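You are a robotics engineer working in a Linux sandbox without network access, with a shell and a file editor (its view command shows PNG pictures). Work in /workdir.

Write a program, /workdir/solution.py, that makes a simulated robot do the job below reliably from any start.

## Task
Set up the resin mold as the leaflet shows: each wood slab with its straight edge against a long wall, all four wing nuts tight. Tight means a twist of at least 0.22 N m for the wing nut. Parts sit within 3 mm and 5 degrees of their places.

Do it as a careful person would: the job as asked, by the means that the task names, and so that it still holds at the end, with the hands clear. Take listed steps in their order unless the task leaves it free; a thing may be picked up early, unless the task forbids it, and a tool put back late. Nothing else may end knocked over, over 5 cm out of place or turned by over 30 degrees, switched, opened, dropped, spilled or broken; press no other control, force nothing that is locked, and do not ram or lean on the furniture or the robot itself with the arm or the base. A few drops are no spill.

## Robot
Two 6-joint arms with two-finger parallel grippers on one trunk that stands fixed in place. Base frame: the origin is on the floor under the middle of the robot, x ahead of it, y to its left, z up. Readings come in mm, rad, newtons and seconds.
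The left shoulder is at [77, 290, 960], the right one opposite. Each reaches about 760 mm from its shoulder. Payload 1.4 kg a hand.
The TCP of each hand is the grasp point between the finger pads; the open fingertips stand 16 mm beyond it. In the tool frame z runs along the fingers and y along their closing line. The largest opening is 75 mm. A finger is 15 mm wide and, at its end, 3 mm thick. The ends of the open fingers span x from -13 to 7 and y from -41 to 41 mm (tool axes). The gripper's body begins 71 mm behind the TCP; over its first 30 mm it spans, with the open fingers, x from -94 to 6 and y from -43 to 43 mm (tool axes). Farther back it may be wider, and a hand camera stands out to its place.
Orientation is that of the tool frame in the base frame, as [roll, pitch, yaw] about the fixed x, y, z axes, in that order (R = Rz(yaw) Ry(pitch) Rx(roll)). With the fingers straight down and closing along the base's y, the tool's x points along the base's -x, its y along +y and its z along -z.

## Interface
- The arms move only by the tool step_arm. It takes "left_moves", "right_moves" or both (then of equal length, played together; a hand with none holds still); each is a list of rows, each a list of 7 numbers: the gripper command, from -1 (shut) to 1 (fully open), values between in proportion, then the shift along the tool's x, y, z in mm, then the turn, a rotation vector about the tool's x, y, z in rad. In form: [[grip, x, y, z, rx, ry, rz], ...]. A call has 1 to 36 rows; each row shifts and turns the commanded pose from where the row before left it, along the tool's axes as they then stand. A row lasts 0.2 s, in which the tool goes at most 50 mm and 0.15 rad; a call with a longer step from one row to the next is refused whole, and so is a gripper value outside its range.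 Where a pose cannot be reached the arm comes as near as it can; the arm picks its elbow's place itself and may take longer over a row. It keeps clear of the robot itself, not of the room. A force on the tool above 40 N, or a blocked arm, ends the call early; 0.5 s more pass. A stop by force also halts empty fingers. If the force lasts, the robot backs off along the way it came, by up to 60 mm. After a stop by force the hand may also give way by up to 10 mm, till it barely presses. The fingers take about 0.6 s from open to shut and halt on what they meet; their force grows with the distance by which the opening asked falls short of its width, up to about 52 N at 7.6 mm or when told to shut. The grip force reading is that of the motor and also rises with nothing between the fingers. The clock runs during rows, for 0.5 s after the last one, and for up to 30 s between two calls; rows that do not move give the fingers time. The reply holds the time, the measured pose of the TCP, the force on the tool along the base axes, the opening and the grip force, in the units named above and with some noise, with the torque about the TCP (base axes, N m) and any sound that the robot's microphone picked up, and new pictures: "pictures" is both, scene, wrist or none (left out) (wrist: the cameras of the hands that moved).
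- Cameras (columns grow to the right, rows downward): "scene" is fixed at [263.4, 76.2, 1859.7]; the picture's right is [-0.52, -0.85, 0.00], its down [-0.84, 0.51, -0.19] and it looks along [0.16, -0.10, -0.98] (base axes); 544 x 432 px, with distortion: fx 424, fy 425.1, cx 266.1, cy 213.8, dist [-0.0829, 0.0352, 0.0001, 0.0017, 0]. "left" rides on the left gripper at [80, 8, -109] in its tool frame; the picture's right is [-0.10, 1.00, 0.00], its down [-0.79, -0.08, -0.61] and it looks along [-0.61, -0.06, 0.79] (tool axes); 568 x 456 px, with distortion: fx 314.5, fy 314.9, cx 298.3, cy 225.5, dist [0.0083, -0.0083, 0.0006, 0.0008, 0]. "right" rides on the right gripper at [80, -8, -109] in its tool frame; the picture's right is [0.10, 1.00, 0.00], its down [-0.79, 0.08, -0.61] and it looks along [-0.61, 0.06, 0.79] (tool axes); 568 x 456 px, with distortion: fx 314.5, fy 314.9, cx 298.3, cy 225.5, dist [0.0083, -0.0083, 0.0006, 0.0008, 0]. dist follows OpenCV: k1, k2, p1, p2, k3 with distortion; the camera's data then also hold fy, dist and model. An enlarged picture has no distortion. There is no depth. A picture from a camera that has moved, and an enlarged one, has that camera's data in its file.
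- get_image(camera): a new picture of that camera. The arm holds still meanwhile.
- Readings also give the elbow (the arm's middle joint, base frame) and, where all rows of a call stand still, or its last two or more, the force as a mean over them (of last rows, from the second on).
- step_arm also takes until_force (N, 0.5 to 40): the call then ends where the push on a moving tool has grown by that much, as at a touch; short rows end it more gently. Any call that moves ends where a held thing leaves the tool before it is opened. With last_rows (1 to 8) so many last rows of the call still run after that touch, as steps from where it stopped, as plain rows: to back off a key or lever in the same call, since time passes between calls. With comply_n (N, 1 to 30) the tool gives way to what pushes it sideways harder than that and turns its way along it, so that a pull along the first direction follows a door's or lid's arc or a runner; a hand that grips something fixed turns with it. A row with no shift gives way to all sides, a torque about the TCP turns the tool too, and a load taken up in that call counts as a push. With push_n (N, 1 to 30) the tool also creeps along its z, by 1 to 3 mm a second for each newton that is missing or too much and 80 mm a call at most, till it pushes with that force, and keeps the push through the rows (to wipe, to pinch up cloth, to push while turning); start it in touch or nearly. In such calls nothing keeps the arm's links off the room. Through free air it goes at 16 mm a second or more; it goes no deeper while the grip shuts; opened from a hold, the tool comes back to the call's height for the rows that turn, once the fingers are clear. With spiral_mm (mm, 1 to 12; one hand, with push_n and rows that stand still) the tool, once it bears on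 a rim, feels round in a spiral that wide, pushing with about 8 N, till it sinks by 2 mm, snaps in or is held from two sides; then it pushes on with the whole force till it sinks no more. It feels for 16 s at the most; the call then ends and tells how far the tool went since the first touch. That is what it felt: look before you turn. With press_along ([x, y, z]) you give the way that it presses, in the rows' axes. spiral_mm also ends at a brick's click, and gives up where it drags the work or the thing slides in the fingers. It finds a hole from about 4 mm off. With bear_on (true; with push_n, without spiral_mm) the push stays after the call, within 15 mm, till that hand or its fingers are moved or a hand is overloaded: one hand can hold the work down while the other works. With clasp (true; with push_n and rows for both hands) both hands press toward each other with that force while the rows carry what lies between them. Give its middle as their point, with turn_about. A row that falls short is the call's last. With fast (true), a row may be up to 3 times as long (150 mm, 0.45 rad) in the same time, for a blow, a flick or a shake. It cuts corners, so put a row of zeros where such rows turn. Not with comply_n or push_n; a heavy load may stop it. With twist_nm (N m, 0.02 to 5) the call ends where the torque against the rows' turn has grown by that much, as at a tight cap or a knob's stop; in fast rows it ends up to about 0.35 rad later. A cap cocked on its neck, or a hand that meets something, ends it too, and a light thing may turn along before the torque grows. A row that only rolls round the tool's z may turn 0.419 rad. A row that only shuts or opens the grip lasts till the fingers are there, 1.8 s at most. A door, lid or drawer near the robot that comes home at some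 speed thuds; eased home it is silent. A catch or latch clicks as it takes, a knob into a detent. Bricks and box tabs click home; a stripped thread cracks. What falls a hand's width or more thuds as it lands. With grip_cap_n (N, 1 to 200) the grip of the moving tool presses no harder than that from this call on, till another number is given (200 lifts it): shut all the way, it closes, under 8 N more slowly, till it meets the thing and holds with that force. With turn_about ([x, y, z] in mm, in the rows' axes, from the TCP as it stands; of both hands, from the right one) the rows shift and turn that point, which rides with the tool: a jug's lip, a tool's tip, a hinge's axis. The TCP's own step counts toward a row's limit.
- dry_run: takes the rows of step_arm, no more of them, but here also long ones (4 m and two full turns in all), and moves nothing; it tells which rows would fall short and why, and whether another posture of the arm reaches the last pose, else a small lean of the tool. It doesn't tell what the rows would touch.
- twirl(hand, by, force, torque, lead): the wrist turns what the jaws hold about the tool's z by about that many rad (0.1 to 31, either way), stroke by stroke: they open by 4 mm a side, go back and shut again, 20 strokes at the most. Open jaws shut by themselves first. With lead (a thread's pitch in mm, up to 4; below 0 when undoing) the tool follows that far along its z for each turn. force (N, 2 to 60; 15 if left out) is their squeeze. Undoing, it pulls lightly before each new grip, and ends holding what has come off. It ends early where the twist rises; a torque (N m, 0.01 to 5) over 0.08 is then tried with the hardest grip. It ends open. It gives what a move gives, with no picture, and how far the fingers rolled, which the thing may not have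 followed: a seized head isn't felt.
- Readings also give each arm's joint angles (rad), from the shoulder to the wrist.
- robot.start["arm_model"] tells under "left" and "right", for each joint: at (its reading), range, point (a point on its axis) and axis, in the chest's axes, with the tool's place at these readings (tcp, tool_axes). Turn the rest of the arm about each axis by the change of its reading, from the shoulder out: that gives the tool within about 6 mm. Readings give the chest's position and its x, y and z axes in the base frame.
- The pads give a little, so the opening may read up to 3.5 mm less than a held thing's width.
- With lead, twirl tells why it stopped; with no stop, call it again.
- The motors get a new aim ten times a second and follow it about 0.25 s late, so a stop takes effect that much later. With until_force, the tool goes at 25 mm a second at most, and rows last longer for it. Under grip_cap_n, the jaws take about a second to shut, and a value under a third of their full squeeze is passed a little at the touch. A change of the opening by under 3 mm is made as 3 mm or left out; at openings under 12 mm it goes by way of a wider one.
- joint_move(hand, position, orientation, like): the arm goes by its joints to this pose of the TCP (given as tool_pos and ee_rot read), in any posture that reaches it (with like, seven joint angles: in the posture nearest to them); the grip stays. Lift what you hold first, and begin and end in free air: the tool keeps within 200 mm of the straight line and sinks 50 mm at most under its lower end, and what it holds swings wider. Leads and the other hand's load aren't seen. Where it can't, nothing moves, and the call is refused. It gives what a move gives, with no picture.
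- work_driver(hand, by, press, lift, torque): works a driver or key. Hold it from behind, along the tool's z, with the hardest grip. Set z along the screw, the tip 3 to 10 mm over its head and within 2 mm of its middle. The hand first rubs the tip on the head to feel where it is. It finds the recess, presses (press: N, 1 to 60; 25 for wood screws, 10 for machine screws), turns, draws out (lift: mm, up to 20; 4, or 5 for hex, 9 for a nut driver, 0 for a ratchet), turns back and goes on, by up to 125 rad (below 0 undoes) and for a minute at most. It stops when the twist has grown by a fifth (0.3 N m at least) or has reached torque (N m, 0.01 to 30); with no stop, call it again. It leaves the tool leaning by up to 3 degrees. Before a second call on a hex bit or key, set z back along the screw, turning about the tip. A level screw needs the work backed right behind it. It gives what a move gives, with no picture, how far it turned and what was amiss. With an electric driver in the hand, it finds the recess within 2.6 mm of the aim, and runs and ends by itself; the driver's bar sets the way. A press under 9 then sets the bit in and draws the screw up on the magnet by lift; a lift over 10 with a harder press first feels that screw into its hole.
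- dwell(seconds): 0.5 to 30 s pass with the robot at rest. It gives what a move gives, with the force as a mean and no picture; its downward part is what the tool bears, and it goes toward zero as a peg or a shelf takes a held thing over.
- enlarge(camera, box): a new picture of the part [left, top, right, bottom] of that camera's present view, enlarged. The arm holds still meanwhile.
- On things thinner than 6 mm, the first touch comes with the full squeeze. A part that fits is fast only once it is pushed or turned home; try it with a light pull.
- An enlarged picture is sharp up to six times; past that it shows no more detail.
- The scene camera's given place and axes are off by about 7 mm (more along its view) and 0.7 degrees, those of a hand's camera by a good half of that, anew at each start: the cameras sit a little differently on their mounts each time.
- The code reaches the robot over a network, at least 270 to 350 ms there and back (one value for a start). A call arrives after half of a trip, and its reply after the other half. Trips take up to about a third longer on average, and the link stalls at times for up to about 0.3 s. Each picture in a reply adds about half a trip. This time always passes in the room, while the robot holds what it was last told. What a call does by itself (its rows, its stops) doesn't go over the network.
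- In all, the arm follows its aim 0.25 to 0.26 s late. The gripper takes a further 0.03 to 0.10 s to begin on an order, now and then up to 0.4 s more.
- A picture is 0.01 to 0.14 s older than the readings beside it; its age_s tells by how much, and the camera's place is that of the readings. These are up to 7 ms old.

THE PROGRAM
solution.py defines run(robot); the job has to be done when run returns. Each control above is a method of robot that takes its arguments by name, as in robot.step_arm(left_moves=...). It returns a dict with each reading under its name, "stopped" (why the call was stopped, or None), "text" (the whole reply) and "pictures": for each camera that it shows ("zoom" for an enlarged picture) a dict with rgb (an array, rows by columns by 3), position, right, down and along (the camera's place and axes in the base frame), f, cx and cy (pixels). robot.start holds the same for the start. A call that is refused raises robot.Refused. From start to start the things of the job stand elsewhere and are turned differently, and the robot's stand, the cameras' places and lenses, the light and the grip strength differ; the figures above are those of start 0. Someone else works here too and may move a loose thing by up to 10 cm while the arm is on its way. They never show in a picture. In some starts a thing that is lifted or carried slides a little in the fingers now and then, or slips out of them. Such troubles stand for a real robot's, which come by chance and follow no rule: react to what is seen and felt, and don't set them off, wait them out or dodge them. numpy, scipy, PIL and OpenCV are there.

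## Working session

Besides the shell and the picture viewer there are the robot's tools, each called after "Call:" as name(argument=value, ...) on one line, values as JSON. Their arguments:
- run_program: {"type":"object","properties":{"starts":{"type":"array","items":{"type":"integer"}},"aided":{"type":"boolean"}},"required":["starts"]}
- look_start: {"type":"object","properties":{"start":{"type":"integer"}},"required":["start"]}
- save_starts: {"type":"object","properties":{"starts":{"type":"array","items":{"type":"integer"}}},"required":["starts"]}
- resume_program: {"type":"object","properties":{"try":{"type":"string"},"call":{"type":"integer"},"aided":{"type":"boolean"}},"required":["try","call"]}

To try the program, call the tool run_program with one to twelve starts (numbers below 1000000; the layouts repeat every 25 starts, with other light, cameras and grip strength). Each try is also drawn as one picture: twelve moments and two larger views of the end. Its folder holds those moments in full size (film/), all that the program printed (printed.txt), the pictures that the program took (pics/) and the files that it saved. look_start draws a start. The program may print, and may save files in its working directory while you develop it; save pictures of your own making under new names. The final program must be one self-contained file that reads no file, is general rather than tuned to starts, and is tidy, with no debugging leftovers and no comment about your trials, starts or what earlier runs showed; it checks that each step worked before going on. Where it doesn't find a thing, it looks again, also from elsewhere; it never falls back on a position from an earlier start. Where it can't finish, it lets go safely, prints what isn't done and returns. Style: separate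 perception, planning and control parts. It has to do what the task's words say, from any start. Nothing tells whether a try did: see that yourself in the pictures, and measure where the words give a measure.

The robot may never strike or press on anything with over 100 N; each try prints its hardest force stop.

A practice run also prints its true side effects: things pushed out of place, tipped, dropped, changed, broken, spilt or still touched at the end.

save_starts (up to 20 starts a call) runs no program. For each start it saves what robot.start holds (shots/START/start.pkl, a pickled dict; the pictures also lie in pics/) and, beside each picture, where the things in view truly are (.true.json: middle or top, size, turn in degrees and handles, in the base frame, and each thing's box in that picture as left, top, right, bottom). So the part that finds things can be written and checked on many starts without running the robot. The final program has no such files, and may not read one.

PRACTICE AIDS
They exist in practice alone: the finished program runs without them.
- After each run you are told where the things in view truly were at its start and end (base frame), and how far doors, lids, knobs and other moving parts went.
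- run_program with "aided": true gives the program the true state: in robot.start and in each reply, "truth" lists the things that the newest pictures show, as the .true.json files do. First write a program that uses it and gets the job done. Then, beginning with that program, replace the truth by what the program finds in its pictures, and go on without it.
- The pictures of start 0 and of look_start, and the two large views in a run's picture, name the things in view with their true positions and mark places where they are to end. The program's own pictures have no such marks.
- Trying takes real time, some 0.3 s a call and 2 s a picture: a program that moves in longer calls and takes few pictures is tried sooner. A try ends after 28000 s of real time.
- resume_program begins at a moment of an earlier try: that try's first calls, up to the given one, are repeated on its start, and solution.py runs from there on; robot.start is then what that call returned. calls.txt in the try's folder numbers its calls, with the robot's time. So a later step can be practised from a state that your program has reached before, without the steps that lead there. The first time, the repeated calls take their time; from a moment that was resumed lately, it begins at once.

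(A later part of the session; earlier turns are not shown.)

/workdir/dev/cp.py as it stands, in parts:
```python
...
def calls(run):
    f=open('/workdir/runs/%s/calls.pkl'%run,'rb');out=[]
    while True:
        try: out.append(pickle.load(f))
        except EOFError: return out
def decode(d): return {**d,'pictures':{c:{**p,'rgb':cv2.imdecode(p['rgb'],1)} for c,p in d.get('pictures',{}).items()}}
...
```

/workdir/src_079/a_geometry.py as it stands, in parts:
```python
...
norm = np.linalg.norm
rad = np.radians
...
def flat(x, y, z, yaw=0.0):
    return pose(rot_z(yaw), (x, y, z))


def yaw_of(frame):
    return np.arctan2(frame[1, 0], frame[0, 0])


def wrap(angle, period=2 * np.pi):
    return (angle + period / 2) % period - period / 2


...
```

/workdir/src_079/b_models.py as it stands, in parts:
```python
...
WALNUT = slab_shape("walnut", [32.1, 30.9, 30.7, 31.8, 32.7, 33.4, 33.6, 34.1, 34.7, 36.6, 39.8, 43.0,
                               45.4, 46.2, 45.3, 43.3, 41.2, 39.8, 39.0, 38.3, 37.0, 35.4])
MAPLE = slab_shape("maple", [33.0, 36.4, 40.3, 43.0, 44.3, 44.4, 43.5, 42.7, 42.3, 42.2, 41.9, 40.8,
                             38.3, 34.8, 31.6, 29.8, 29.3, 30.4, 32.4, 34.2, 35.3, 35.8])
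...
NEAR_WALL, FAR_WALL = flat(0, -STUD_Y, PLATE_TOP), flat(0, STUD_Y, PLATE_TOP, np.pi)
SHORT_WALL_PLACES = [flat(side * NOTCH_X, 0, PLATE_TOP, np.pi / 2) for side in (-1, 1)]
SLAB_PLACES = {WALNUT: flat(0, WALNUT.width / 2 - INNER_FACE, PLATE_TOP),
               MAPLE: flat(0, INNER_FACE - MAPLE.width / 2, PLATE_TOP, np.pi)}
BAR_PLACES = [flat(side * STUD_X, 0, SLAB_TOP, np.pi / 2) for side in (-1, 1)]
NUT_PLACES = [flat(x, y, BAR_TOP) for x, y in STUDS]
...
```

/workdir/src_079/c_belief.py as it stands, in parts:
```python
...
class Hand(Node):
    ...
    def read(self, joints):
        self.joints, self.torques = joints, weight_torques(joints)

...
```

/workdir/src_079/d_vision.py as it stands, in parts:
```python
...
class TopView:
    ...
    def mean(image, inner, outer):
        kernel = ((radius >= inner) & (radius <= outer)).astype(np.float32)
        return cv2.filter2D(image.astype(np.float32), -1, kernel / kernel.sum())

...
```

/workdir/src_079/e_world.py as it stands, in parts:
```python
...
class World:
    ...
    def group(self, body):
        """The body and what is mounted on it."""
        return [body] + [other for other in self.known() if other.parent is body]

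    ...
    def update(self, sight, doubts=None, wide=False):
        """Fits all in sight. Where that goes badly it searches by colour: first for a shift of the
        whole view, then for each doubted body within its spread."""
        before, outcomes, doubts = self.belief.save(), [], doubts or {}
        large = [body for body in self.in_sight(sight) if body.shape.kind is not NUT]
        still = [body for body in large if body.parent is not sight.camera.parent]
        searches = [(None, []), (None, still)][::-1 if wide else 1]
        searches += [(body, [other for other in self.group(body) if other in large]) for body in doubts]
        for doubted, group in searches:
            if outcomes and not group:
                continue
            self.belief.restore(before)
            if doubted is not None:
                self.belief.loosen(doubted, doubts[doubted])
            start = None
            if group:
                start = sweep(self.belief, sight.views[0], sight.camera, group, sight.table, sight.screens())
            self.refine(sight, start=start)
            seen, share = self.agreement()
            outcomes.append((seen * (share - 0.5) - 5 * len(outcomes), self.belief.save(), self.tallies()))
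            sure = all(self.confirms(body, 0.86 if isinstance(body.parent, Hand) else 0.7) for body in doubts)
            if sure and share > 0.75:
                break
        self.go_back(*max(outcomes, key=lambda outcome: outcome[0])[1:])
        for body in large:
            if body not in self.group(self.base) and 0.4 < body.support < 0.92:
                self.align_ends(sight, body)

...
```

Call:
run_program(starts=[297,307,308,309,310,311,312,313,314,315,316,317])

```text
start 297: the program ran to its end; ended at 1644 s after 562 calls; force stops 0; side effects: none; picture: runs/079_start297/film.png
truly, at the start (base frame, mm): long mold wall middle [567.0, 195.0, 753.0], turned 0.0 degrees; short mold wall middle [388.0, 139.0, 753.0], turned 1.0 degrees; walnut slab middle [521.0, -207.0, 749.0], turned -1.0 degrees; clamp bar middle [589.0, 340.0, 749.0], turned 77.0 degrees; long mold wall middle [562.0, 261.0, 753.0], turned 0.0 degrees; short mold wall middle [365.0, -91.0, 753.0], turned -5.0 degrees; maple slab middle [477.0, -293.0, 749.0], turned -9.0 degrees; clamp bar middle [452.0, 451.0, 749.0], turned 63.0 degrees; wing nut middle [428.0, -426.0, 750.0], turned -165.0 degrees; wing nut middle [483.0, -383.0, 750.0], turned -91.0 degrees; wing nut middle [597.0, -378.0, 750.0], turned 138.0 degrees; wing nut middle [638.0, -423.0, 750.0], turned -176.0 degrees
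truly, at the end (base frame, mm): long mold wall middle [474.0, -9.0, 768.0], turned -86.0 degrees; short mold wall middle [546.0, 112.0, 768.0], turned 94.0 degrees; walnut slab middle [509.0, -8.0, 764.0], turned -86.0 degrees; clamp bar middle [560.0, -64.0, 782.0], turned 94.0 degrees; long mold wall middle [637.0, 3.0, 768.0], turned 94.0 degrees; short mold wall middle [563.0, -119.0, 768.0], turned -86.0 degrees; maple slab middle [602.0, 0.0, 764.0], turned 94.0 degrees; clamp bar middle [552.0, 57.0, 782.0], turned 94.0 degrees; wing nut middle [632.0, 62.0, 801.0], turned 74.0 degrees; wing nut middle [640.0, -57.0, 801.0], turned 68.0 degrees

start 307: the program ran to its end; ended at 1366 s after 482 calls; force stops 0; side effects: none; picture: runs/079_start307/film.png
truly, at the start (base frame, mm): long mold wall middle [548.0, 172.0, 753.0], turned 1.0 degrees; short mold wall middle [371.0, 112.0, 753.0], turned -8.0 degrees; walnut slab middle [543.0, -222.0, 749.0], turned -1.0 degrees; clamp bar middle [607.0, 349.0, 749.0], turned -84.0 degrees; long mold wall middle [498.0, 253.0, 753.0], turned 3.0 degrees; short mold wall middle [399.0, -100.0, 753.0], turned -19.0 degrees; maple slab middle [510.0, -310.0, 749.0], turned -2.0 degrees; clamp bar middle [538.0, 470.0, 749.0], turned 54.0 degrees; wing nut middle [563.0, -404.0, 750.0], turned -156.0 degrees; wing nut middle [444.0, -462.0, 750.0], turned -23.0 degrees; wing nut middle [505.0, -452.0, 750.0], turned -159.0 degrees; wing nut middle [659.0, -398.0, 750.0], turned 138.0 degrees
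truly, at the end (base frame, mm): long mold wall middle [649.0, -5.0, 768.0], turned 87.0 degrees; short mold wall middle [572.0, 115.0, 768.0], turned -93.0 degrees; walnut slab middle [521.0, 0.0, 764.0], turned -93.0 degrees; clamp bar middle [564.0, -61.0, 782.0], turned -93.0 degrees; long mold wall middle [486.0, 3.0, 768.0], turned -93.0 degrees; short mold wall middle [560.0, -116.0, 768.0], turned -93.0 degrees; maple slab middle [614.0, -3.0, 764.0], turned 87.0 degrees; clamp bar middle [570.0, 60.0, 782.0], turned 87.0 degrees; wing nut middle [489.0, 64.0, 801.0], turned -117.0 degrees; wing nut middle [483.0, -56.0, 801.0], turned 39.0 degrees; wing nut middle [651.0, 56.0, 801.0], turned -124.0 degrees; wing nut middle [645.0, -64.0, 801.0], turned -138.0 degrees

start 308: the program ran to its end; ended at 1384 s after 492 calls; force stops 0; side effects: none; picture: runs/079_start308/film.png
truly, at the start (base frame, mm): long mold wall middle [492.0, 198.0, 753.0], turned -1.0 degrees; short mold wall middle [434.0, -3.0, 753.0], turned 179.0 degrees; walnut slab middle [542.0, -198.0, 749.0], turned 1.0 degrees; clamp bar middle [549.0, 318.0, 749.0], turned -91.0 degrees; long mold wall middle [564.0, 262.0, 753.0], turned -5.0 degrees; short mold wall middle [394.0, -123.0, 753.0], turned -2.0 degrees; maple slab middle [575.0, -292.0, 749.0], turned 8.0 degrees; clamp bar middle [544.0, 446.0, 749.0], turned 18.0 degrees; wing nut middle [530.0, -460.0, 750.0], turned 112.0 degrees; wing nut middle [633.0, -379.0, 750.0], turned 16.0 degrees; wing nut middle [600.0, -444.0, 750.0], turned 93.0 degrees; wing nut middle [766.0, -436.0, 750.0], turned -67.0 degrees; mold base middle [570.0, 0.0, 772.0], turned -90.0 degrees
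truly, at the end (base frame, mm): long mold wall middle [641.0, -4.0, 768.0], turned 92.0 degrees; short mold wall middle [554.0, 109.0, 768.0], turned -88.0 degrees; walnut slab middle [513.0, -10.0, 764.0], turned -88.0 degrees; clamp bar middle [557.0, 54.0, 782.0], turned -88.0 degrees; long mold wall middle [478.0, -10.0, 768.0], turned -88.0 degrees; short mold wall middle [564.0, -123.0, 768.0], turned -88.0 degrees; maple slab middle [606.0, -4.0, 764.0], turned 92.0 degrees; clamp bar middle [562.0, -68.0, 782.0], turned 92.0 degrees; wing nut middle [476.0, 50.0, 801.0], turned 93.0 degrees; wing nut middle [481.0, -70.0, 801.0], turned 48.0 degrees; wing nut middle [638.0, 56.0, 801.0], turned 68.0 degrees; wing nut middle [643.0, -64.0, 801.0], turned 52.0 degrees

start 309: the program ran to its end; ended at 1656 s after 587 calls; force stops 0; side effects: none; picture: runs/079_start309/film.png
truly, at the start (base frame, mm): long mold wall middle [565.0, 259.0, 753.0], turned 2.0 degrees; short mold wall middle [387.0, 249.0, 753.0], turned 7.0 degrees; walnut slab middle [490.0, -152.0, 749.0], turned 5.0 degrees; clamp bar middle [461.0, 549.0, 749.0], turned -99.0 degrees; long mold wall middle [609.0, 315.0, 753.0], turned 3.0 degrees; short mold wall middle [373.0, 73.0, 753.0], turned -11.0 degrees; maple slab middle [612.0, -244.0, 749.0], turned 1.0 degrees; clamp bar middle [617.0, 412.0, 749.0], turned -121.0 degrees; wing nut middle [397.0, -333.0, 750.0], turned 25.0 degrees; wing nut middle [563.0, -307.0, 750.0], turned 160.0 degrees; wing nut middle [509.0, -408.0, 750.0], turned 56.0 degrees; wing nut middle [617.0, -415.0, 750.0], turned 107.0 degrees; mold base middle [570.0, 50.0, 772.0], turned -90.0 degrees
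truly, at the end (base frame, mm): long mold wall middle [480.0, 56.0, 768.0], turned -93.0 degrees; short mold wall middle [555.0, -63.0, 768.0], turned -93.0 degrees; walnut slab middle [515.0, 54.0, 764.0], turned -93.0 degrees; clamp bar middle [558.0, -8.0, 782.0], turned 87.0 degrees; long mold wall middle [643.0, 48.0, 768.0], turned 87.0 degrees; short mold wall middle [566.0, 168.0, 768.0], turned 87.0 degrees; maple slab middle [609.0, 49.0, 764.0], turned 87.0 degrees; clamp bar middle [564.0, 114.0, 782.0], turned -93.0 degrees; wing nut middle [484.0, 117.0, 801.0], turned 63.0 degrees; wing nut middle [646.0, 109.0, 801.0], turned -119.0 degrees; wing nut middle [478.0, -3.0, 801.0], turned 38.0 degrees; wing nut middle [640.0, -11.0, 801.0], turned 40.0 degrees

start 310: the program ran to its end; ended at 1498 s after 523 calls; force stops 0; side effects: none; picture: runs/079_start310/film.png
truly, at the start (base frame, mm): long mold wall middle [607.0, 182.0, 753.0], turned 4.0 degrees; short mold wall middle [413.0, 159.0, 753.0], turned -32.0 degrees; walnut slab middle [535.0, -201.0, 749.0], turned -2.0 degrees; clamp bar middle [488.0, 310.0, 749.0], turned -89.0 degrees; long mold wall middle [617.0, 244.0, 753.0], turned 4.0 degrees; short mold wall middle [388.0, -37.0, 753.0], turned -12.0 degrees; maple slab middle [514.0, -285.0, 749.0], turned -172.0 degrees; clamp bar middle [633.0, 399.0, 749.0], turned 12.0 degrees; wing nut middle [419.0, -360.0, 750.0], turned 110.0 degrees; wing nut middle [511.0, -370.0, 750.0], turned 45.0 degrees; wing nut middle [460.0, -391.0, 750.0], turned -84.0 degrees; wing nut middle [688.0, -369.0, 750.0], turned 64.0 degrees; mold base middle [570.0, 0.0, 772.0], turned -90.0 degrees
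truly, at the end (base frame, mm): long mold wall middle [640.0, 5.0, 768.0], turned 87.0 degrees; short mold wall middle [566.0, 125.0, 768.0], turned -93.0 degrees; walnut slab middle [512.0, 11.0, 764.0], turned -93.0 degrees; clamp bar middle [562.0, 71.0, 782.0], turned -93.0 degrees; long mold wall middle [477.0, 14.0, 768.0], turned -93.0 degrees; short mold wall middle [551.0, -106.0, 768.0], turned -93.0 degrees; maple slab middle [605.0, 6.0, 764.0], turned 87.0 degrees; clamp bar middle [555.0, -51.0, 782.0], turned 87.0 degrees; wing nut middle [474.0, -45.0, 801.0], turned -143.0 degrees; wing nut middle [481.0, 75.0, 801.0], turned 39.0 degrees; wing nut middle [643.0, 65.0, 801.0], turned 60.0 degrees; wing nut middle [636.0, -54.0, 801.0], turned 42.0 degrees

start 311: the program ran to its end; ended at 1397 s after 486 calls; force stops 0; side effects: none; picture: runs/079_start311/film.png
truly, at the start (base frame, mm): long mold wall middle [559.0, 241.0, 753.0], turned -10.0 degrees; short mold wall middle [425.0, 108.0, 753.0], turned 4.0 degrees; walnut slab middle [550.0, -138.0, 749.0], turned -3.0 degrees; clamp bar middle [454.0, 372.0, 749.0], turned -92.0 degrees; long mold wall middle [514.0, 309.0, 753.0], turned -1.0 degrees; short mold wall middle [407.0, -58.0, 753.0], turned -172.0 degrees; maple slab middle [578.0, -241.0, 749.0], turned 8.0 degrees; clamp bar middle [627.0, 439.0, 749.0], turned 163.0 degrees; wing nut middle [425.0, -253.0, 750.0], turned -31.0 degrees; wing nut middle [523.0, -315.0, 750.0], turned 175.0 degrees; wing nut middle [593.0, -317.0, 750.0], turned 158.0 degrees; wing nut middle [759.0, -297.0, 750.0], turned -77.0 degrees; mold base middle [570.0, 50.0, 772.0], turned -90.0 degrees
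truly, at the end (base frame, mm): long mold wall middle [644.0, 53.0, 768.0], turned 87.0 degrees; short mold wall middle [567.0, 172.0, 768.0], turned 87.0 degrees; walnut slab middle [516.0, 57.0, 764.0], turned -93.0 degrees; clamp bar middle [565.0, 118.0, 782.0], turned -93.0 degrees; long mold wall middle [481.0, 61.0, 768.0], turned -93.0 degrees; short mold wall middle [556.0, -59.0, 768.0], turned 87.0 degrees; maple slab middle [609.0, 54.0, 764.0], turned 87.0 degrees; clamp bar middle [560.0, -3.0, 782.0], turned 87.0 degrees; wing nut middle [484.0, 121.0, 801.0], turned 66.0 degrees; wing nut middle [478.0, 1.0, 801.0], turned -141.0 degrees; wing nut middle [646.0, 113.0, 801.0], turned -121.0 degrees; wing nut middle [640.0, -6.0, 801.0], turned -140.0 degrees

start 312: the program ran to its end; ended at 1404 s after 473 calls; force stops 0; side effects: none; picture: runs/079_start312/film.png
truly, at the start (base frame, mm): long mold wall middle [560.0, 337.0, 753.0], turned -2.0 degrees; short mold wall middle [378.0, 234.0, 753.0], turned -154.0 degrees; walnut slab middle [554.0, -55.0, 749.0], turned -5.0 degrees; clamp bar middle [574.0, 505.0, 749.0], turned 87.0 degrees; long mold wall middle [531.0, 403.0, 753.0], turned -172.0 degrees; short mold wall middle [385.0, 47.0, 753.0], turned 6.0 degrees; maple slab middle [500.0, -156.0, 749.0], turned 3.0 degrees; clamp bar middle [555.0, 592.0, 749.0], turned 108.0 degrees; wing nut middle [412.0, -330.0, 750.0], turned -178.0 degrees; wing nut middle [473.0, -236.0, 750.0], turned -64.0 degrees; wing nut middle [672.0, -317.0, 750.0], turned 65.0 degrees; wing nut middle [775.0, -189.0, 750.0], turned -18.0 degrees; mold base middle [570.0, 150.0, 772.0], turned -90.0 degrees
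truly, at the end (base frame, mm): long mold wall middle [646.0, 143.0, 768.0], turned 87.0 degrees; short mold wall middle [570.0, 264.0, 768.0], turned -94.0 degrees; walnut slab middle [519.0, 152.0, 764.0], turned -93.0 degrees; clamp bar middle [568.0, 209.0, 782.0], turned 87.0 degrees; long mold wall middle [484.0, 153.0, 768.0], turned -93.0 degrees; short mold wall middle [558.0, 32.0, 768.0], turned -94.0 degrees; maple slab middle [612.0, 144.0, 764.0], turned 87.0 degrees; clamp bar middle [561.0, 88.0, 782.0], turned 87.0 degrees; wing nut middle [481.0, 93.0, 801.0], turned -142.0 degrees; wing nut middle [487.0, 213.0, 801.0], turned -117.0 degrees; wing nut middle [649.0, 204.0, 801.0], turned -120.0 degrees; wing nut middle [642.0, 84.0, 801.0], turned 43.0 degrees

start 313: the program ran to its end; ended at 1261 s after 444 calls; force stops 0; side effects: none; picture: runs/079_start313/film.png
truly, at the start (base frame, mm): long mold wall middle [498.0, 396.0, 753.0], turned -5.0 degrees; short mold wall middle [372.0, 280.0, 753.0], turned 7.0 degrees; walnut slab middle [527.0, -14.0, 749.0], turned -1.0 degrees; clamp bar middle [407.0, 540.0, 749.0], turned 91.0 degrees; long mold wall middle [533.0, 471.0, 753.0], turned 3.0 degrees; short mold wall middle [382.0, 54.0, 753.0], turned 4.0 degrees; maple slab middle [544.0, -100.0, 749.0], turned 4.0 degrees; clamp bar middle [468.0, 600.0, 749.0], turned 79.0 degrees; wing nut middle [358.0, -194.0, 750.0], turned 20.0 degrees; wing nut middle [508.0, -201.0, 750.0], turned 116.0 degrees; wing nut middle [494.0, -291.0, 750.0], turned -34.0 degrees; wing nut middle [570.0, -256.0, 750.0], turned -116.0 degrees; mold base middle [520.0, 200.0, 772.0], turned -90.0 degrees
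truly, at the end (base frame, mm): long mold wall middle [426.0, 205.0, 768.0], turned -93.0 degrees; short mold wall middle [512.0, 318.0, 768.0], turned -92.0 degrees; walnut slab middle [461.0, 202.0, 764.0], turned -93.0 degrees; clamp bar middle [510.0, 261.0, 782.0], turned 87.0 degrees; long mold wall middle [589.0, 198.0, 768.0], turned 87.0 degrees; short mold wall middle [501.0, 85.0, 768.0], turned 87.0 degrees; maple slab middle [554.0, 198.0, 764.0], turned 87.0 degrees; clamp bar middle [505.0, 142.0, 782.0], turned 88.0 degrees; wing nut middle [429.0, 265.0, 801.0], turned 46.0 degrees; wing nut middle [424.0, 145.0, 801.0], turned 22.0 degrees; wing nut middle [591.0, 258.0, 801.0], turned 49.0 degrees; wing nut middle [586.0, 138.0, 801.0], turned -148.0 degrees

start 314: the program ran to its end; ended at 1566 s after 558 calls; force stops 0; side effects: none; picture: runs/079_start314/film.png
truly, at the start (base frame, mm): long mold wall middle [550.0, 189.0, 753.0], turned -4.0 degrees; short mold wall middle [358.0, 82.0, 753.0], turned -175.0 degrees; walnut slab middle [537.0, -209.0, 749.0], turned -4.0 degrees; clamp bar middle [596.0, 336.0, 749.0], turned -89.0 degrees; long mold wall middle [562.0, 255.0, 753.0], turned -172.0 degrees; short mold wall middle [402.0, -79.0, 753.0], turned 153.0 degrees; maple slab middle [524.0, -295.0, 749.0], turned 3.0 degrees; clamp bar middle [556.0, 407.0, 749.0], turned 98.0 degrees; wing nut middle [451.0, -400.0, 750.0], turned 132.0 degrees; wing nut middle [524.0, -378.0, 750.0], turned -15.0 degrees; wing nut middle [616.0, -407.0, 750.0], turned -79.0 degrees; wing nut middle [767.0, -304.0, 750.0], turned 125.0 degrees; mold base middle [570.0, 0.0, 772.0], turned -90.0 degrees
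truly, at the end (base frame, mm): long mold wall middle [487.0, 3.0, 768.0], turned -92.0 degrees; short mold wall middle [572.0, 116.0, 768.0], turned 88.0 degrees; walnut slab middle [522.0, 0.0, 764.0], turned -92.0 degrees; clamp bar middle [566.0, -59.0, 782.0], turned -92.0 degrees; long mold wall middle [650.0, -2.0, 768.0], turned 88.0 degrees; short mold wall middle [564.0, -116.0, 768.0], turned 88.0 degrees; maple slab middle [615.0, -2.0, 764.0], turned 88.0 degrees; clamp bar middle [570.0, 62.0, 782.0], turned 88.0 degrees; wing nut middle [489.0, 64.0, 801.0], turned 60.0 degrees; wing nut middle [485.0, -56.0, 801.0], turned 52.0 degrees; wing nut middle [651.0, 58.0, 801.0], turned -104.0 degrees; wing nut middle [647.0, -62.0, 801.0], turned 42.0 degrees

start 315: the program ran to its end; ended at 1417 s after 499 calls; force stops 0; side effects: none; picture: runs/079_start315/film.png
truly, at the start (base frame, mm): long mold wall middle [555.0, 245.0, 753.0], turned -1.0 degrees; short mold wall middle [379.0, 129.0, 753.0], turned 151.0 degrees; walnut slab middle [562.0, -168.0, 749.0], turned -2.0 degrees; clamp bar middle [526.0, 381.0, 749.0], turned 83.0 degrees; long mold wall middle [550.0, 308.0, 753.0], turned 0.0 degrees; short mold wall middle [371.0, -89.0, 753.0], turned -164.0 degrees; maple slab middle [552.0, -251.0, 749.0], turned 1.0 degrees; clamp bar middle [665.0, 495.0, 749.0], turned -102.0 degrees; wing nut middle [381.0, -412.0, 750.0], turned -91.0 degrees; wing nut middle [404.0, -331.0, 750.0], turned -75.0 degrees; wing nut middle [545.0, -333.0, 750.0], turned 171.0 degrees; wing nut middle [565.0, -439.0, 750.0], turned -55.0 degrees; mold base middle [570.0, 50.0, 772.0], turned -90.0 degrees
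truly, at the end (base frame, mm): long mold wall middle [479.0, 58.0, 768.0], turned -91.0 degrees; short mold wall middle [563.0, 172.0, 768.0], turned 89.0 degrees; walnut slab middle [514.0, 56.0, 764.0], turned -91.0 degrees; clamp bar middle [561.0, 117.0, 782.0], turned 89.0 degrees; long mold wall middle [642.0, 54.0, 768.0], turned 89.0 degrees; short mold wall middle [557.0, -60.0, 768.0], turned 89.0 degrees; maple slab middle [607.0, 55.0, 764.0], turned 89.0 degrees; clamp bar middle [559.0, -3.0, 782.0], turned -91.0 degrees; wing nut middle [478.0, -1.0, 801.0], turned -141.0 degrees; wing nut middle [481.0, 119.0, 801.0], turned -116.0 degrees; wing nut middle [643.0, 115.0, 801.0], turned -111.0 degrees; wing nut middle [640.0, -5.0, 801.0], turned 53.0 degrees

start 316: the program ran to its end; ended at 1513 s after 551 calls; force stops 0; side effects: none; picture: runs/079_start316/film.png
truly, at the start (base frame, mm): long mold wall middle [554.0, 198.0, 753.0], turned -2.0 degrees; short mold wall middle [374.0, 88.0, 753.0], turned 10.0 degrees; walnut slab middle [536.0, -198.0, 749.0], turned 3.0 degrees; clamp bar middle [556.0, 315.0, 749.0], turned -90.0 degrees; long mold wall middle [526.0, 264.0, 753.0], turned 0.0 degrees; short mold wall middle [400.0, -128.0, 753.0], turned -3.0 degrees; maple slab middle [478.0, -305.0, 749.0], turned -15.0 degrees; clamp bar middle [672.0, 430.0, 749.0], turned -148.0 degrees; wing nut middle [417.0, -479.0, 750.0], turned -152.0 degrees; wing nut middle [521.0, -431.0, 750.0], turned -105.0 degrees; wing nut middle [687.0, -356.0, 750.0], turned 21.0 degrees; wing nut middle [751.0, -314.0, 750.0], turned -135.0 degrees
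truly, at the end (base frame, mm): long mold wall middle [644.0, -3.0, 768.0], turned 86.0 degrees; short mold wall middle [570.0, 119.0, 768.0], turned 86.0 degrees; walnut slab middle [516.0, 5.0, 764.0], turned -94.0 degrees; clamp bar middle [566.0, 64.0, 782.0], turned -94.0 degrees; long mold wall middle [481.0, 9.0, 768.0], turned -94.0 degrees; short mold wall middle [553.0, -113.0, 768.0], turned -94.0 degrees; maple slab middle [609.0, 1.0, 764.0], turned 86.0 degrees; clamp bar middle [558.0, -57.0, 782.0], turned -95.0 degrees; wing nut middle [477.0, -50.0, 801.0], turned -142.0 degrees; wing nut middle [486.0, 69.0, 801.0], turned -117.0 degrees; wing nut middle [647.0, 57.0, 801.0], turned 56.0 degrees; wing nut middle [639.0, -62.0, 801.0], turned 39.0 degrees

start 317: the program ran to its end; ended at 1472 s after 525 calls; force stops 0; side effects: none; picture: runs/079_start317/film.png
truly, at the start (base frame, mm): long mold wall middle [517.0, 206.0, 753.0], turned 4.0 degrees; short mold wall middle [434.0, 28.0, 753.0], turned 5.0 degrees; walnut slab middle [537.0, -195.0, 749.0], turned -1.0 degrees; clamp bar middle [590.0, 336.0, 749.0], turned 105.0 degrees; long mold wall middle [556.0, 256.0, 753.0], turned 1.0 degrees; short mold wall middle [378.0, -89.0, 753.0], turned -10.0 degrees; maple slab middle [493.0, -288.0, 749.0], turned 1.0 degrees; clamp bar middle [466.0, 421.0, 749.0], turned 78.0 degrees; wing nut middle [409.0, -364.0, 750.0], turned -116.0 degrees; wing nut middle [474.0, -394.0, 750.0], turned -178.0 degrees; wing nut middle [596.0, -395.0, 750.0], turned 87.0 degrees; wing nut middle [723.0, -316.0, 750.0], turned 139.0 degrees; mold base middle [570.0, 0.0, 772.0], turned -90.0 degrees
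truly, at the end (base frame, mm): long mold wall middle [643.0, 0.0, 768.0], turned 87.0 degrees; short mold wall middle [567.0, 120.0, 768.0], turned 87.0 degrees; walnut slab middle [515.0, 5.0, 764.0], turned -93.0 degrees; clamp bar middle [558.0, -55.0, 782.0], turned 86.0 degrees; long mold wall middle [480.0, 9.0, 768.0], turned -93.0 degrees; short mold wall middle [555.0, -112.0, 768.0], turned -93.0 degrees; maple slab middle [608.0, 2.0, 764.0], turned 87.0 degrees; clamp bar middle [564.0, 66.0, 782.0], turned 87.0 degrees; wing nut middle [484.0, 70.0, 801.0], turned -114.0 degrees; wing nut middle [477.0, -50.0, 801.0], turned -140.0 degrees; wing nut middle [646.0, 60.0, 801.0], turned 58.0 degrees; wing nut middle [639.0, -60.0, 801.0], turned -136.0 degrees
```

View /workdir/runs/079_start297/film.png

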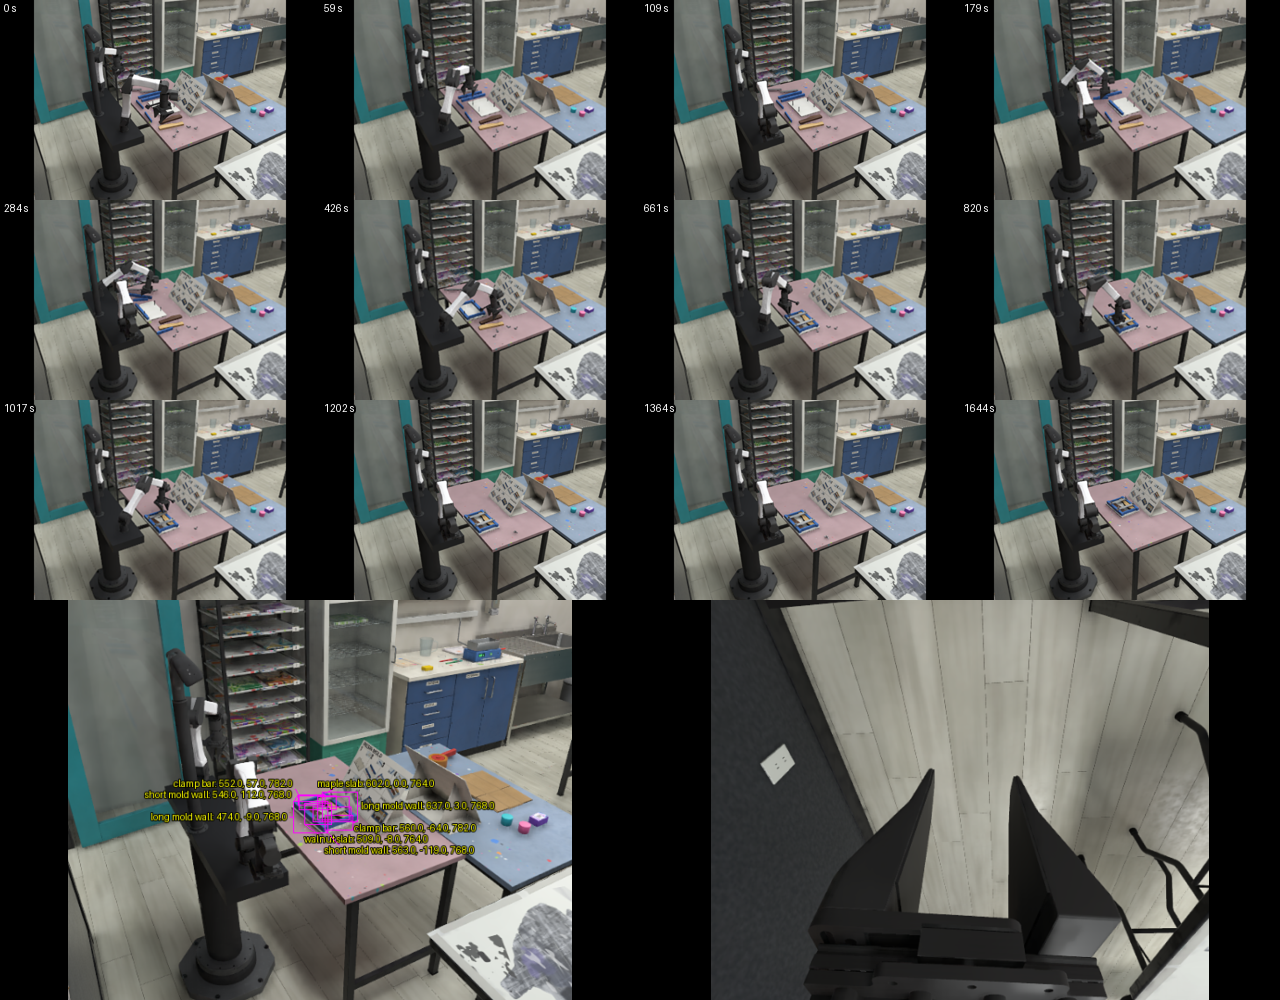

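```bash
cd /workdir; for d in runs/079_*; do echo "== $d"; grep -hE "ALERT|MISHAP|MISSING|thud|Traceback" $d/log.txt | cut -c1-140; echo -n "   tight twists: "; awk '/STEP/{if(l)printf "%s ",l;l=""} / stroke /{l=$NF} END{print l}' $d/log.txt; done; awk '/STEP 11/{p=1} p' runs/079_start297/log.txt | grep -E "STEP|nut seen|tow" | tail -32 | cut -c1-110; ls runs/079_start297/ov | tail -4
cat > dev/score.py <<'E'
"""Measures end poses (pasted from the run report) against the nominal places."""
import re,sys,numpy as np
exec(open('/workdir/src/a_geometry.py').read());exec(open('/workdir/src/b_models.py').read())
for line in open(sys.argv[1]):
    s,rest=line.split(':',1);T={}
    for item in rest.strip().split(';'):
        n,*v=item.split();T.setdefault(n,[]).append(np.array(v,float))
    W=sorted(T['L'],key=lambda v:v[0]);N=np.array(T['N'])
    c=N[:,:2].mean(0) if len(N)==4 else (W[0][:2]+W[1][:2])/2
    if len(N)==4:
        near,far=np.sort(N[:,0])[1],None;A=N[np.argsort(N[:,0])];d=A[2:,:2].mean(0)-A[:2,:2].mean(0)
    else: d=W[1][:2]-W[0][:2]
    yaw=np.arctan2(d[1],d[0])-np.pi/2;B=flat(*c,0,yaw);out={}
    for n,places,per,off in (('L',[NEAR_WALL,FAR_WALL],2*np.pi,0),('S',SHORT_WALL_PLACES,np.pi,90),('W',[SLAB_PLACES[WALNUT]],2*np.pi,0),('M',[SLAB_PLACES[MAPLE]],2*np.pi,0),('B',BAR_PLACES,np.pi,90),('N',NUT_PLACES,None,0)):
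        for v in T[n]:
            P=min((B@p for p in places),key=lambda P:norm(P[:2,3]-v[:2]));e=norm(P[:2,3]-v[:2])
            a=0 if per is None else abs(np.degrees(wrap(rad(v[3]+off)-yaw_of(P),per)))
            out[n]=np.maximum(out.get(n,0),[e,a])
    print(s,' '.join('%s %.1fmm %.1f°'%(n,*v) for n,v in out.items()),'nuts',len(N),'z',{n:sorted({int(v[2]) for v in T[n]}) for n in T})
E
cat > /tmp/r079.txt <<'E'
297:L 474 -9 768 -86;S 546 112 768 94;W 509 -8 764 -86;B 560 -64 782 94;L 637 3 768 94;S 563 -119 768 -86;M 602 0 764 94;B 552 57 782 94;N 632 62 801 74;N 640 -57 801 68
307:L 649 -5 768 87;S 572 115 768 -93;W 521 0 764 -93;B 564 -61 782 -93;L 486 3 768 -93;S 560 -116 768 -93;M 614 -3 764 87;B 570 60 782 87;N 489 64 801 0;N 483 -56 801 0;N 651 56 801 0;N 645 -64 801 0
308:L 641 -4 768 92;S 554 109 768 -88;W 513 -10 764 -88;B 557 54 782 -88;L 478 -10 768 -88;S 564 -123 768 -88;M 606 -4 764 92;B 562 -68 782 92;N 476 50 801 0;N 481 -70 801 0;N 638 56 801 0;N 643 -64 801 0
309:L 480 56 768 -93;S 555 -63 768 -93;W 515 54 764 -93;B 558 -8 782 87;L 643 48 768 87;S 566 168 768 87;M 609 49 764 87;B 564 114 782 -93;N 484 117 801 0;N 646 109 801 0;N 478 -3 801 0;N 640 -11 801 0
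310:L 640 5 768 87;S 566 125 768 -93;W 512 11 764 -93;B 562 71 782 -93;L 477 14 768 -93;S 551 -106 768 -93;M 605 6 764 87;B 555 -51 782 87;N 474 -45 801 0;N 481 75 801 0;N 643 65 801 0;N 636 -54 801 0
311:L 644 53 768 87;S 567 172 768 87;W 516 57 764 -93;B 565 118 782 -93;L 481 61 768 -93;S 556 -59 768 87;M 609 54 764 87;B 560 -3 782 87;N 484 121 801 0;N 478 1 801 0;N 646 113 801 0;N 640 -6 801 0
312:L 646 143 768 87;S 570 264 768 -94;W 519 152 764 -93;B 568 209 782 87;L 484 153 768 -93;S 558 32 768 -94;M 612 144 764 87;B 561 88 782 87;N 481 93 801 0;N 487 213 801 0;N 649 204 801 0;N 642 84 801 0
313:L 426 205 768 -93;S 512 318 768 -92;W 461 202 764 -93;B 510 261 782 87;L 589 198 768 87;S 501 85 768 87;M 554 198 764 87;B 505 142 782 88;N 429 265 801 0;N 424 145 801 0;N 591 258 801 0;N 586 138 801 0
314:L 487 3 768 -92;S 572 116 768 88;W 522 0 764 -92;B 566 -59 782 -92;L 650 -2 768 88;S 564 -116 768 88;M 615 -2 764 88;B 570 62 782 88;N 489 64 801 0;N 485 -56 801 0;N 651 58 801 0;N 647 -62 801 0
315:L 479 58 768 -91;S 563 172 768 89;W 514 56 764 -91;B 561 117 782 89;L 642 54 768 89;S 557 -60 768 89;M 607 55 764 89;B 559 -3 782 -91;N 478 -1 801 0;N 481 119 801 0;N 643 115 801 0;N 640 -5 801 0
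316:L 644 -3 768 86;S 570 119 768 86;W 516 5 764 -94;B 566 64 782 -94;L 481 9 768 -94;S 553 -113 768 -94;M 609 1 764 86;B 558 -57 782 -95;N 477 -50 801 0;N 486 69 801 0;N 647 57 801 0;N 639 -62 801 0
317:L 643 0 768 87;S 567 120 768 87;W 515 5 764 -93;B 558 -55 782 86;L 480 9 768 -93;S 555 -112 768 -93;M 608 2 764 87;B 564 66 782 87;N 484 70 801 0;N 477 -50 801 0;N 646 60 801 0;N 639 -60 801 0
E
python dev/score.py /tmp/r079.txt
```

```text
== runs/079_start297
 23 MISHAP the left arm was stopped: stopped in row 5 (left hand): the held thing left the tool; the commanded pose is now the measured one
 24   ALERT dropped long wall [565.8 186.4 767.9]
 31    ALERT slid along clamp bar 26 86.2 0.74 -> 0.96 3.9
144 MISHAP the right arm was stopped: stopped in row 5 (right hand): the held thing left the tool; the commanded pose is now the measured on
145   ALERT dropped walnut slab [ 515.1 -265.2  806.4]
407 MISHAP the right arm was stopped: stopped in row 7 (right hand): the held thing left the tool; the commanded pose is now the measured on
408   ALERT dropped wing nut [ 569.2 -446.9  758.3]
420 MISHAP the wing nut is not where it was
432 MISHAP the wing nut is not where it was
441 MISHAP the wing nut is not where it was
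494 MISHAP the right arm was stopped: stopped in row 7 (right hand): the held thing left the tool; the commanded pose is now the measured on
495   ALERT dropped wing nut [ 487.7 -459.2  785.3]
   tight twists: 67.0 70.0 73.0 63.0 
== runs/079_start307
   tight twists: 73.0 70.0 65.0 68.0 
== runs/079_start308
412 MISHAP the wing nut lies beyond the reach of this grasp
   tight twists: 69.0 69.0 68.0 77.0 
== runs/079_start309
133 MISHAP the right arm was stopped: stopped in row 14 (right hand): the held thing left the tool; the commanded pose is now the measured o
134   ALERT dropped walnut slab [ 446.3 -241.   792.9]
144 MISHAP the walnut slab is not where it was
175 MISHAP the right arm was stopped: stopped in row 5 (right hand): the held thing left the tool; the commanded pose is now the measured on
176   ALERT dropped maple slab [ 604.4 -231.   840.4]
213 MISHAP the left arm was stopped: stopped in row 5 (left hand): the held thing left the tool; the commanded pose is now the measured one
214   ALERT dropped clamp bar [428.2 507.3 800.2]
   tight twists: 77.0 69.0 71.0 72.0 
== runs/079_start310
 44    ALERT slid along short wall 6 121.2 0.88 -> 0.88 3.7
   tight twists: 64.0 72.0 77.0 68.0 
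== runs/079_start311
124 MISHAP the walnut slab is not where it was
   tight twists: 65.0 64.0 69.0 69.0 
== runs/079_start312
 95   MISSING ['maple slab']
341   MISSING ['wing nut']
   tight twists: 65.0 67.0 69.0 70.0 
== runs/079_start313
   tight twists: 65.0 66.0 76.0 72.0 
== runs/079_start314
241 MISHAP the wing nut is not where it was
   tight twists: 67.0 75.0 81.0 61.0 
== runs/079_start315
   tight twists: 66.0 71.0 76.0 72.0 
== runs/079_start316
139 MISHAP the right arm was stopped: stopped in row 5 (right hand): the held thing left the tool; the commanded pose is now the measured on
140   ALERT dropped walnut slab [ 540.  -197.2  770.2]
157 MISHAP the right arm was stopped: stopped in row 8 (right hand): the held thing left the tool; the commanded pose is now the measured on
158   ALERT dropped walnut slab [ 511.4 -361.6  801.5]
187 MISHAP the right arm was stopped: stopped in row 5 (right hand): the held thing left the tool; the commanded pose is now the measured on
188   ALERT dropped walnut slab [ 474.1 -463.3  769.9]
   tight twists: 71.0 66.0 71.0 72.0 
== runs/079_start317
115    ALERT slid along walnut slab 22 23.5 0.90 -> 0.71 4.8
   tight twists: 73.0 69.0 72.0 68.0 
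238   tow [  -7.  -165.1] 8.4 [-0.8 -2.   0.9  0.7]
239   tow [  -6.8 -111.2] 9.2 [-0.7 -2.7  1.2  0.3]
240   tow [ -5.5 -55.1] 9.6 [-0.7 -1.8  1.  -0.1]
241   tow [-4.1  1.9] 9.5 [-0.7  0.1  0.7 -0.8]
244   towed [ 3.6  4.2  0.   0.  -0.   1.3]
259   nut seen 7.5 358.6 0.9
268   nut seen 5.1 238.3 0.9
278   nut seen 2.5 292.4 0.9
291   nut seen 0.9 282.5 0.9
291 STEP 12 a wing nut
306   nut seen 7.9 357.0 0.9
316   nut seen 5.2 289.7 0.8
325   nut seen 2.8 291.3 0.9
338   nut seen 1.4 288.5 0.9
338 STEP 13 a wing nut
366   nut seen 7.5 362.2 0.9
376   nut seen 5.2 290.8 0.9
386   nut seen 2.7 291.6 0.9
399   nut seen 1.6 286.9 0.9
399 STEP 14 a wing nut
515   nut seen 8.3 358.6 0.9
525   nut seen 5.7 306.2 0.9
534   nut seen 3.2 289.3 0.9
546   nut seen 1.3 289.6 0.9
546 STEP 15 putting the mold back
550   tow [145.3 210.9] 9.0 [-0.5 -0.1  0.  -1.3]
551   tow [115.2 157.5] 8.9 [-1.1 -0.1 -0.4 -2.5]
552   tow [ 85.6 106.3] 9.0 [-1.4  0.3 -0.8 -3.1]
553   tow [56.1 57.8] 9.5 [-1.7  0.5 -1.  -3. ]
554   tow [23.9 11.9] 10.0 [-1.9  0.5 -0.9 -2.9]
555   tow [6.7 1.3] 10.8 [-1.9  0.7 -0.4 -2.3]
558   towed [-12.9  -0.8   0.7  -0.   -0.    4.1]
534.jpg
546.jpg
547.jpg
558.jpg
297 L 0.7mm 0.2° S 1.2mm 0.2° W 1.7mm 0.2° M 0.5mm 0.2° B 1.2mm 0.2° N 0.8mm 0.0° nuts 2 z {'L': [768], 'S': [768], 'W': [764], 'B': [782], 'M': [764], 'N': [801]}
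307 L 1.5mm 0.2° S 1.3mm 0.2° W 2.3mm 0.2° M 0.7mm 0.2° B 1.1mm 0.2° N 0.2mm 0.0° nuts 4 z {'L': [768], 'S': [768], 'W': [764], 'B': [782], 'M': [764], 'N': [801]}
308 L 0.6mm 0.1° S 1.2mm 0.1° W 1.4mm 0.1° M 1.3mm 0.1° B 1.1mm 0.1° N 0.3mm 0.0° nuts 4 z {'L': [768], 'S': [768], 'W': [764], 'B': [782], 'M': [764], 'N': [801]}
309 L 1.5mm 0.2° S 1.9mm 0.2° W 1.7mm 0.2° M 1.7mm 0.2° B 1.5mm 0.2° N 0.2mm 0.0° nuts 4 z {'L': [768], 'S': [768], 'W': [764], 'B': [782], 'M': [764], 'N': [801]}
310 L 1.2mm 0.4° S 1.3mm 0.4° W 2.0mm 0.4° M 1.5mm 0.4° B 1.4mm 0.4° N 0.4mm 0.0° nuts 4 z {'L': [768], 'S': [768], 'W': [764], 'B': [782], 'M': [764], 'N': [801]}
311 L 1.2mm 0.3° S 1.2mm 0.3° W 2.4mm 0.3° M 1.1mm 0.3° B 0.8mm 0.3° N 0.5mm 0.0° nuts 4 z {'L': [768], 'S': [768], 'W': [764], 'B': [782], 'M': [764], 'N': [801]}
312 L 1.1mm 0.2° S 1.2mm 0.8° W 1.0mm 0.2° M 1.9mm 0.2° B 0.7mm 0.2° N 0.5mm 0.0° nuts 4 z {'L': [768], 'S': [768], 'W': [764], 'B': [782], 'M': [764], 'N': [801]}
313 L 0.6mm 0.5° S 1.6mm 0.5° W 1.6mm 0.5° M 1.5mm 0.5° B 0.5mm 0.5° N 0.2mm 0.0° nuts 4 z {'L': [768], 'S': [768], 'W': [764], 'B': [782], 'M': [764], 'N': [801]}
314 L 1.1mm 0.1° S 1.1mm 0.1° W 2.7mm 0.1° M 1.3mm 0.1° B 1.1mm 0.1° N 0.3mm 0.0° nuts 4 z {'L': [768], 'S': [768], 'W': [764], 'B': [782], 'M': [764], 'N': [801]}
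315 L 1.1mm 0.4° S 1.2mm 0.4° W 2.2mm 0.4° M 0.9mm 0.4° B 1.0mm 0.4° N 0.0mm 0.0° nuts 4 z {'L': [768], 'S': [768], 'W': [764], 'B': [782], 'M': [764], 'N': [801]}
316 L 1.1mm 0.2° S 1.0mm 0.2° W 1.9mm 0.2° M 1.0mm 0.2° B 1.0mm 0.8° N 0.6mm 0.0° nuts 4 z {'L': [768], 'S': [768], 'W': [764], 'B': [782], 'M': [764], 'N': [801]}
317 L 1.2mm 0.5° S 1.8mm 0.5° W 2.9mm 0.5° M 0.3mm 0.5° B 1.6mm 0.5° N 0.4mm 0.0° nuts 4 z {'L': [768], 'S': [768], 'W': [764], 'B': [782], 'M': [764], 'N': [801]}
```

```bash
cd /workdir && python3 - <<'E'
p='src/e_world.py';s=open(p).read()
old="            if body not in self.group(self.base) and 0.4 < body.support < 0.92:"
assert old in s
open(p,'w').write(s.replace(old,"            if body not in self.group(self.base) and body.seen > 40 and 0.4 < body.support < 0.92:"))
E
cat > dev/t74.py <<'E'
exec(open('/workdir/dev/cp.py').read())
C=calls('079_start297');ims=[]
for i in (547,558):
    for c,p in decode(C[i][2])['pictures'].items(): ims.append(cv2.resize(p['rgb'],(852,684),interpolation=cv2.INTER_CUBIC))
cv2.imwrite('/workdir/view/a.png',np.hstack(ims)[:,:,::-1])
E
python dev/t74.py; rm -rf src_080; cp -r src src_080; python dev/final.py && cp solution.py dev/final_080.py && python3 -m py_compile solution.py && diff dev/final_071.py solution.py; grep -nE "log\(|log_look|checkpoint|pickle|open\(|truth" solution.py; md5sum solution.py
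```

```text
unused local swell _eye
unused local edges _eye
unused local swell _eye
unused top set()
undefined set()
2845 lines
1118,1119c1118,1122
< def edge_score(view, lens, body, blockers, slack=1.0):
<     """How much edge lies within slack pixels of where the body's edges should be, and how much could."""
---
> def edge_score(view, lens, body, blockers, slack=1.0, crosswise=False):
>     """How much edge lies within slack pixels of where the body's edges should be, and how much could.
> 
>     With crosswise, only those count that run across the body's length.
>     """
1124c1127,1130
<     errors = (view.project(apply(inv(lens) @ body.pose, points)) * across).sum(axis=1, keepdims=True) - found
---
>     pixels, ahead = view.project(apply(inv(lens) @ body.pose, np.array([points, points + [1, 0, 0]])))
>     if crosswise:
>         weight = weight * (np.abs(((ahead - pixels) * across).sum(axis=1)) > 0.5 * norm(ahead - pixels, axis=1))
>     errors = (pixels * across).sum(axis=1, keepdims=True) - found
1266a1273,1281
>     def tallies(self):
>         return [(body.seen, body.support) for body in self.bodies]
> 
>     def go_back(self, saved, tallies):
>         """Returns to what an earlier fit gave."""
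>         self.belief.restore(saved)
>         for body, tally in zip(self.bodies, tallies):
>             body.seen, body.support = tally
> 
1286,1287c1301
<             tallies = [(body.seen, body.support) for body in self.bodies]
<             outcomes.append((seen * (share - 0.5) - 5 * len(outcomes), self.belief.save(), tallies))
---
>             outcomes.append((seen * (share - 0.5) - 5 * len(outcomes), self.belief.save(), self.tallies()))
1291,1294c1305,1323
<         _, best, tallies = max(outcomes, key=lambda outcome: outcome[0])
<         self.belief.restore(best)
<         for body, tally in zip(self.bodies, tallies):
<             body.seen, body.support = tally
---
>         self.go_back(*max(outcomes, key=lambda outcome: outcome[0])[1:])
>         for body in large:
>             if body not in self.group(self.base) and body.seen > 40 and 0.4 < body.support < 0.92:
>                 self.align_ends(sight, body)
> 
>     def align_ends(self, sight, body):
>         """Slides a long part along itself if its ends and holes clearly show elsewhere; its sides fit anywhere."""
>         lens, blockers, view = sight.camera.pose, self.blockers(sight, body), self.sharpest(sight, body)
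>         before, local, support, scores = self.belief.save(), body.state, body.support, {}
>         for shift in range(-70, 71, 2):
>             body.state = slid(local, shift)
>             scores[shift] = edge_score(view, lens, body, blockers, 1.5, crosswise=True) @ [1, -0.1]
>         body.state, shift = local, max(scores, key=lambda shift: scores[shift] + 3 * (abs(shift) < 4))
>         if abs(shift) >= 4:
>             tallies, body.state = self.tallies(), slid(local, shift)
>             self.belief.loosen(body, spread(3 * np.abs(local[:3, 0]), 0))
>             self.refine(sight, (4, 2.5))
>             if body.support < support + 0.04:
>                 self.go_back(before, tallies)
760:    red, green, blue = np.moveaxis(np.log(rgb + 12.0), -1, 0)
e73291755db2a6b0891ec6db753a5abf  solution.py
```

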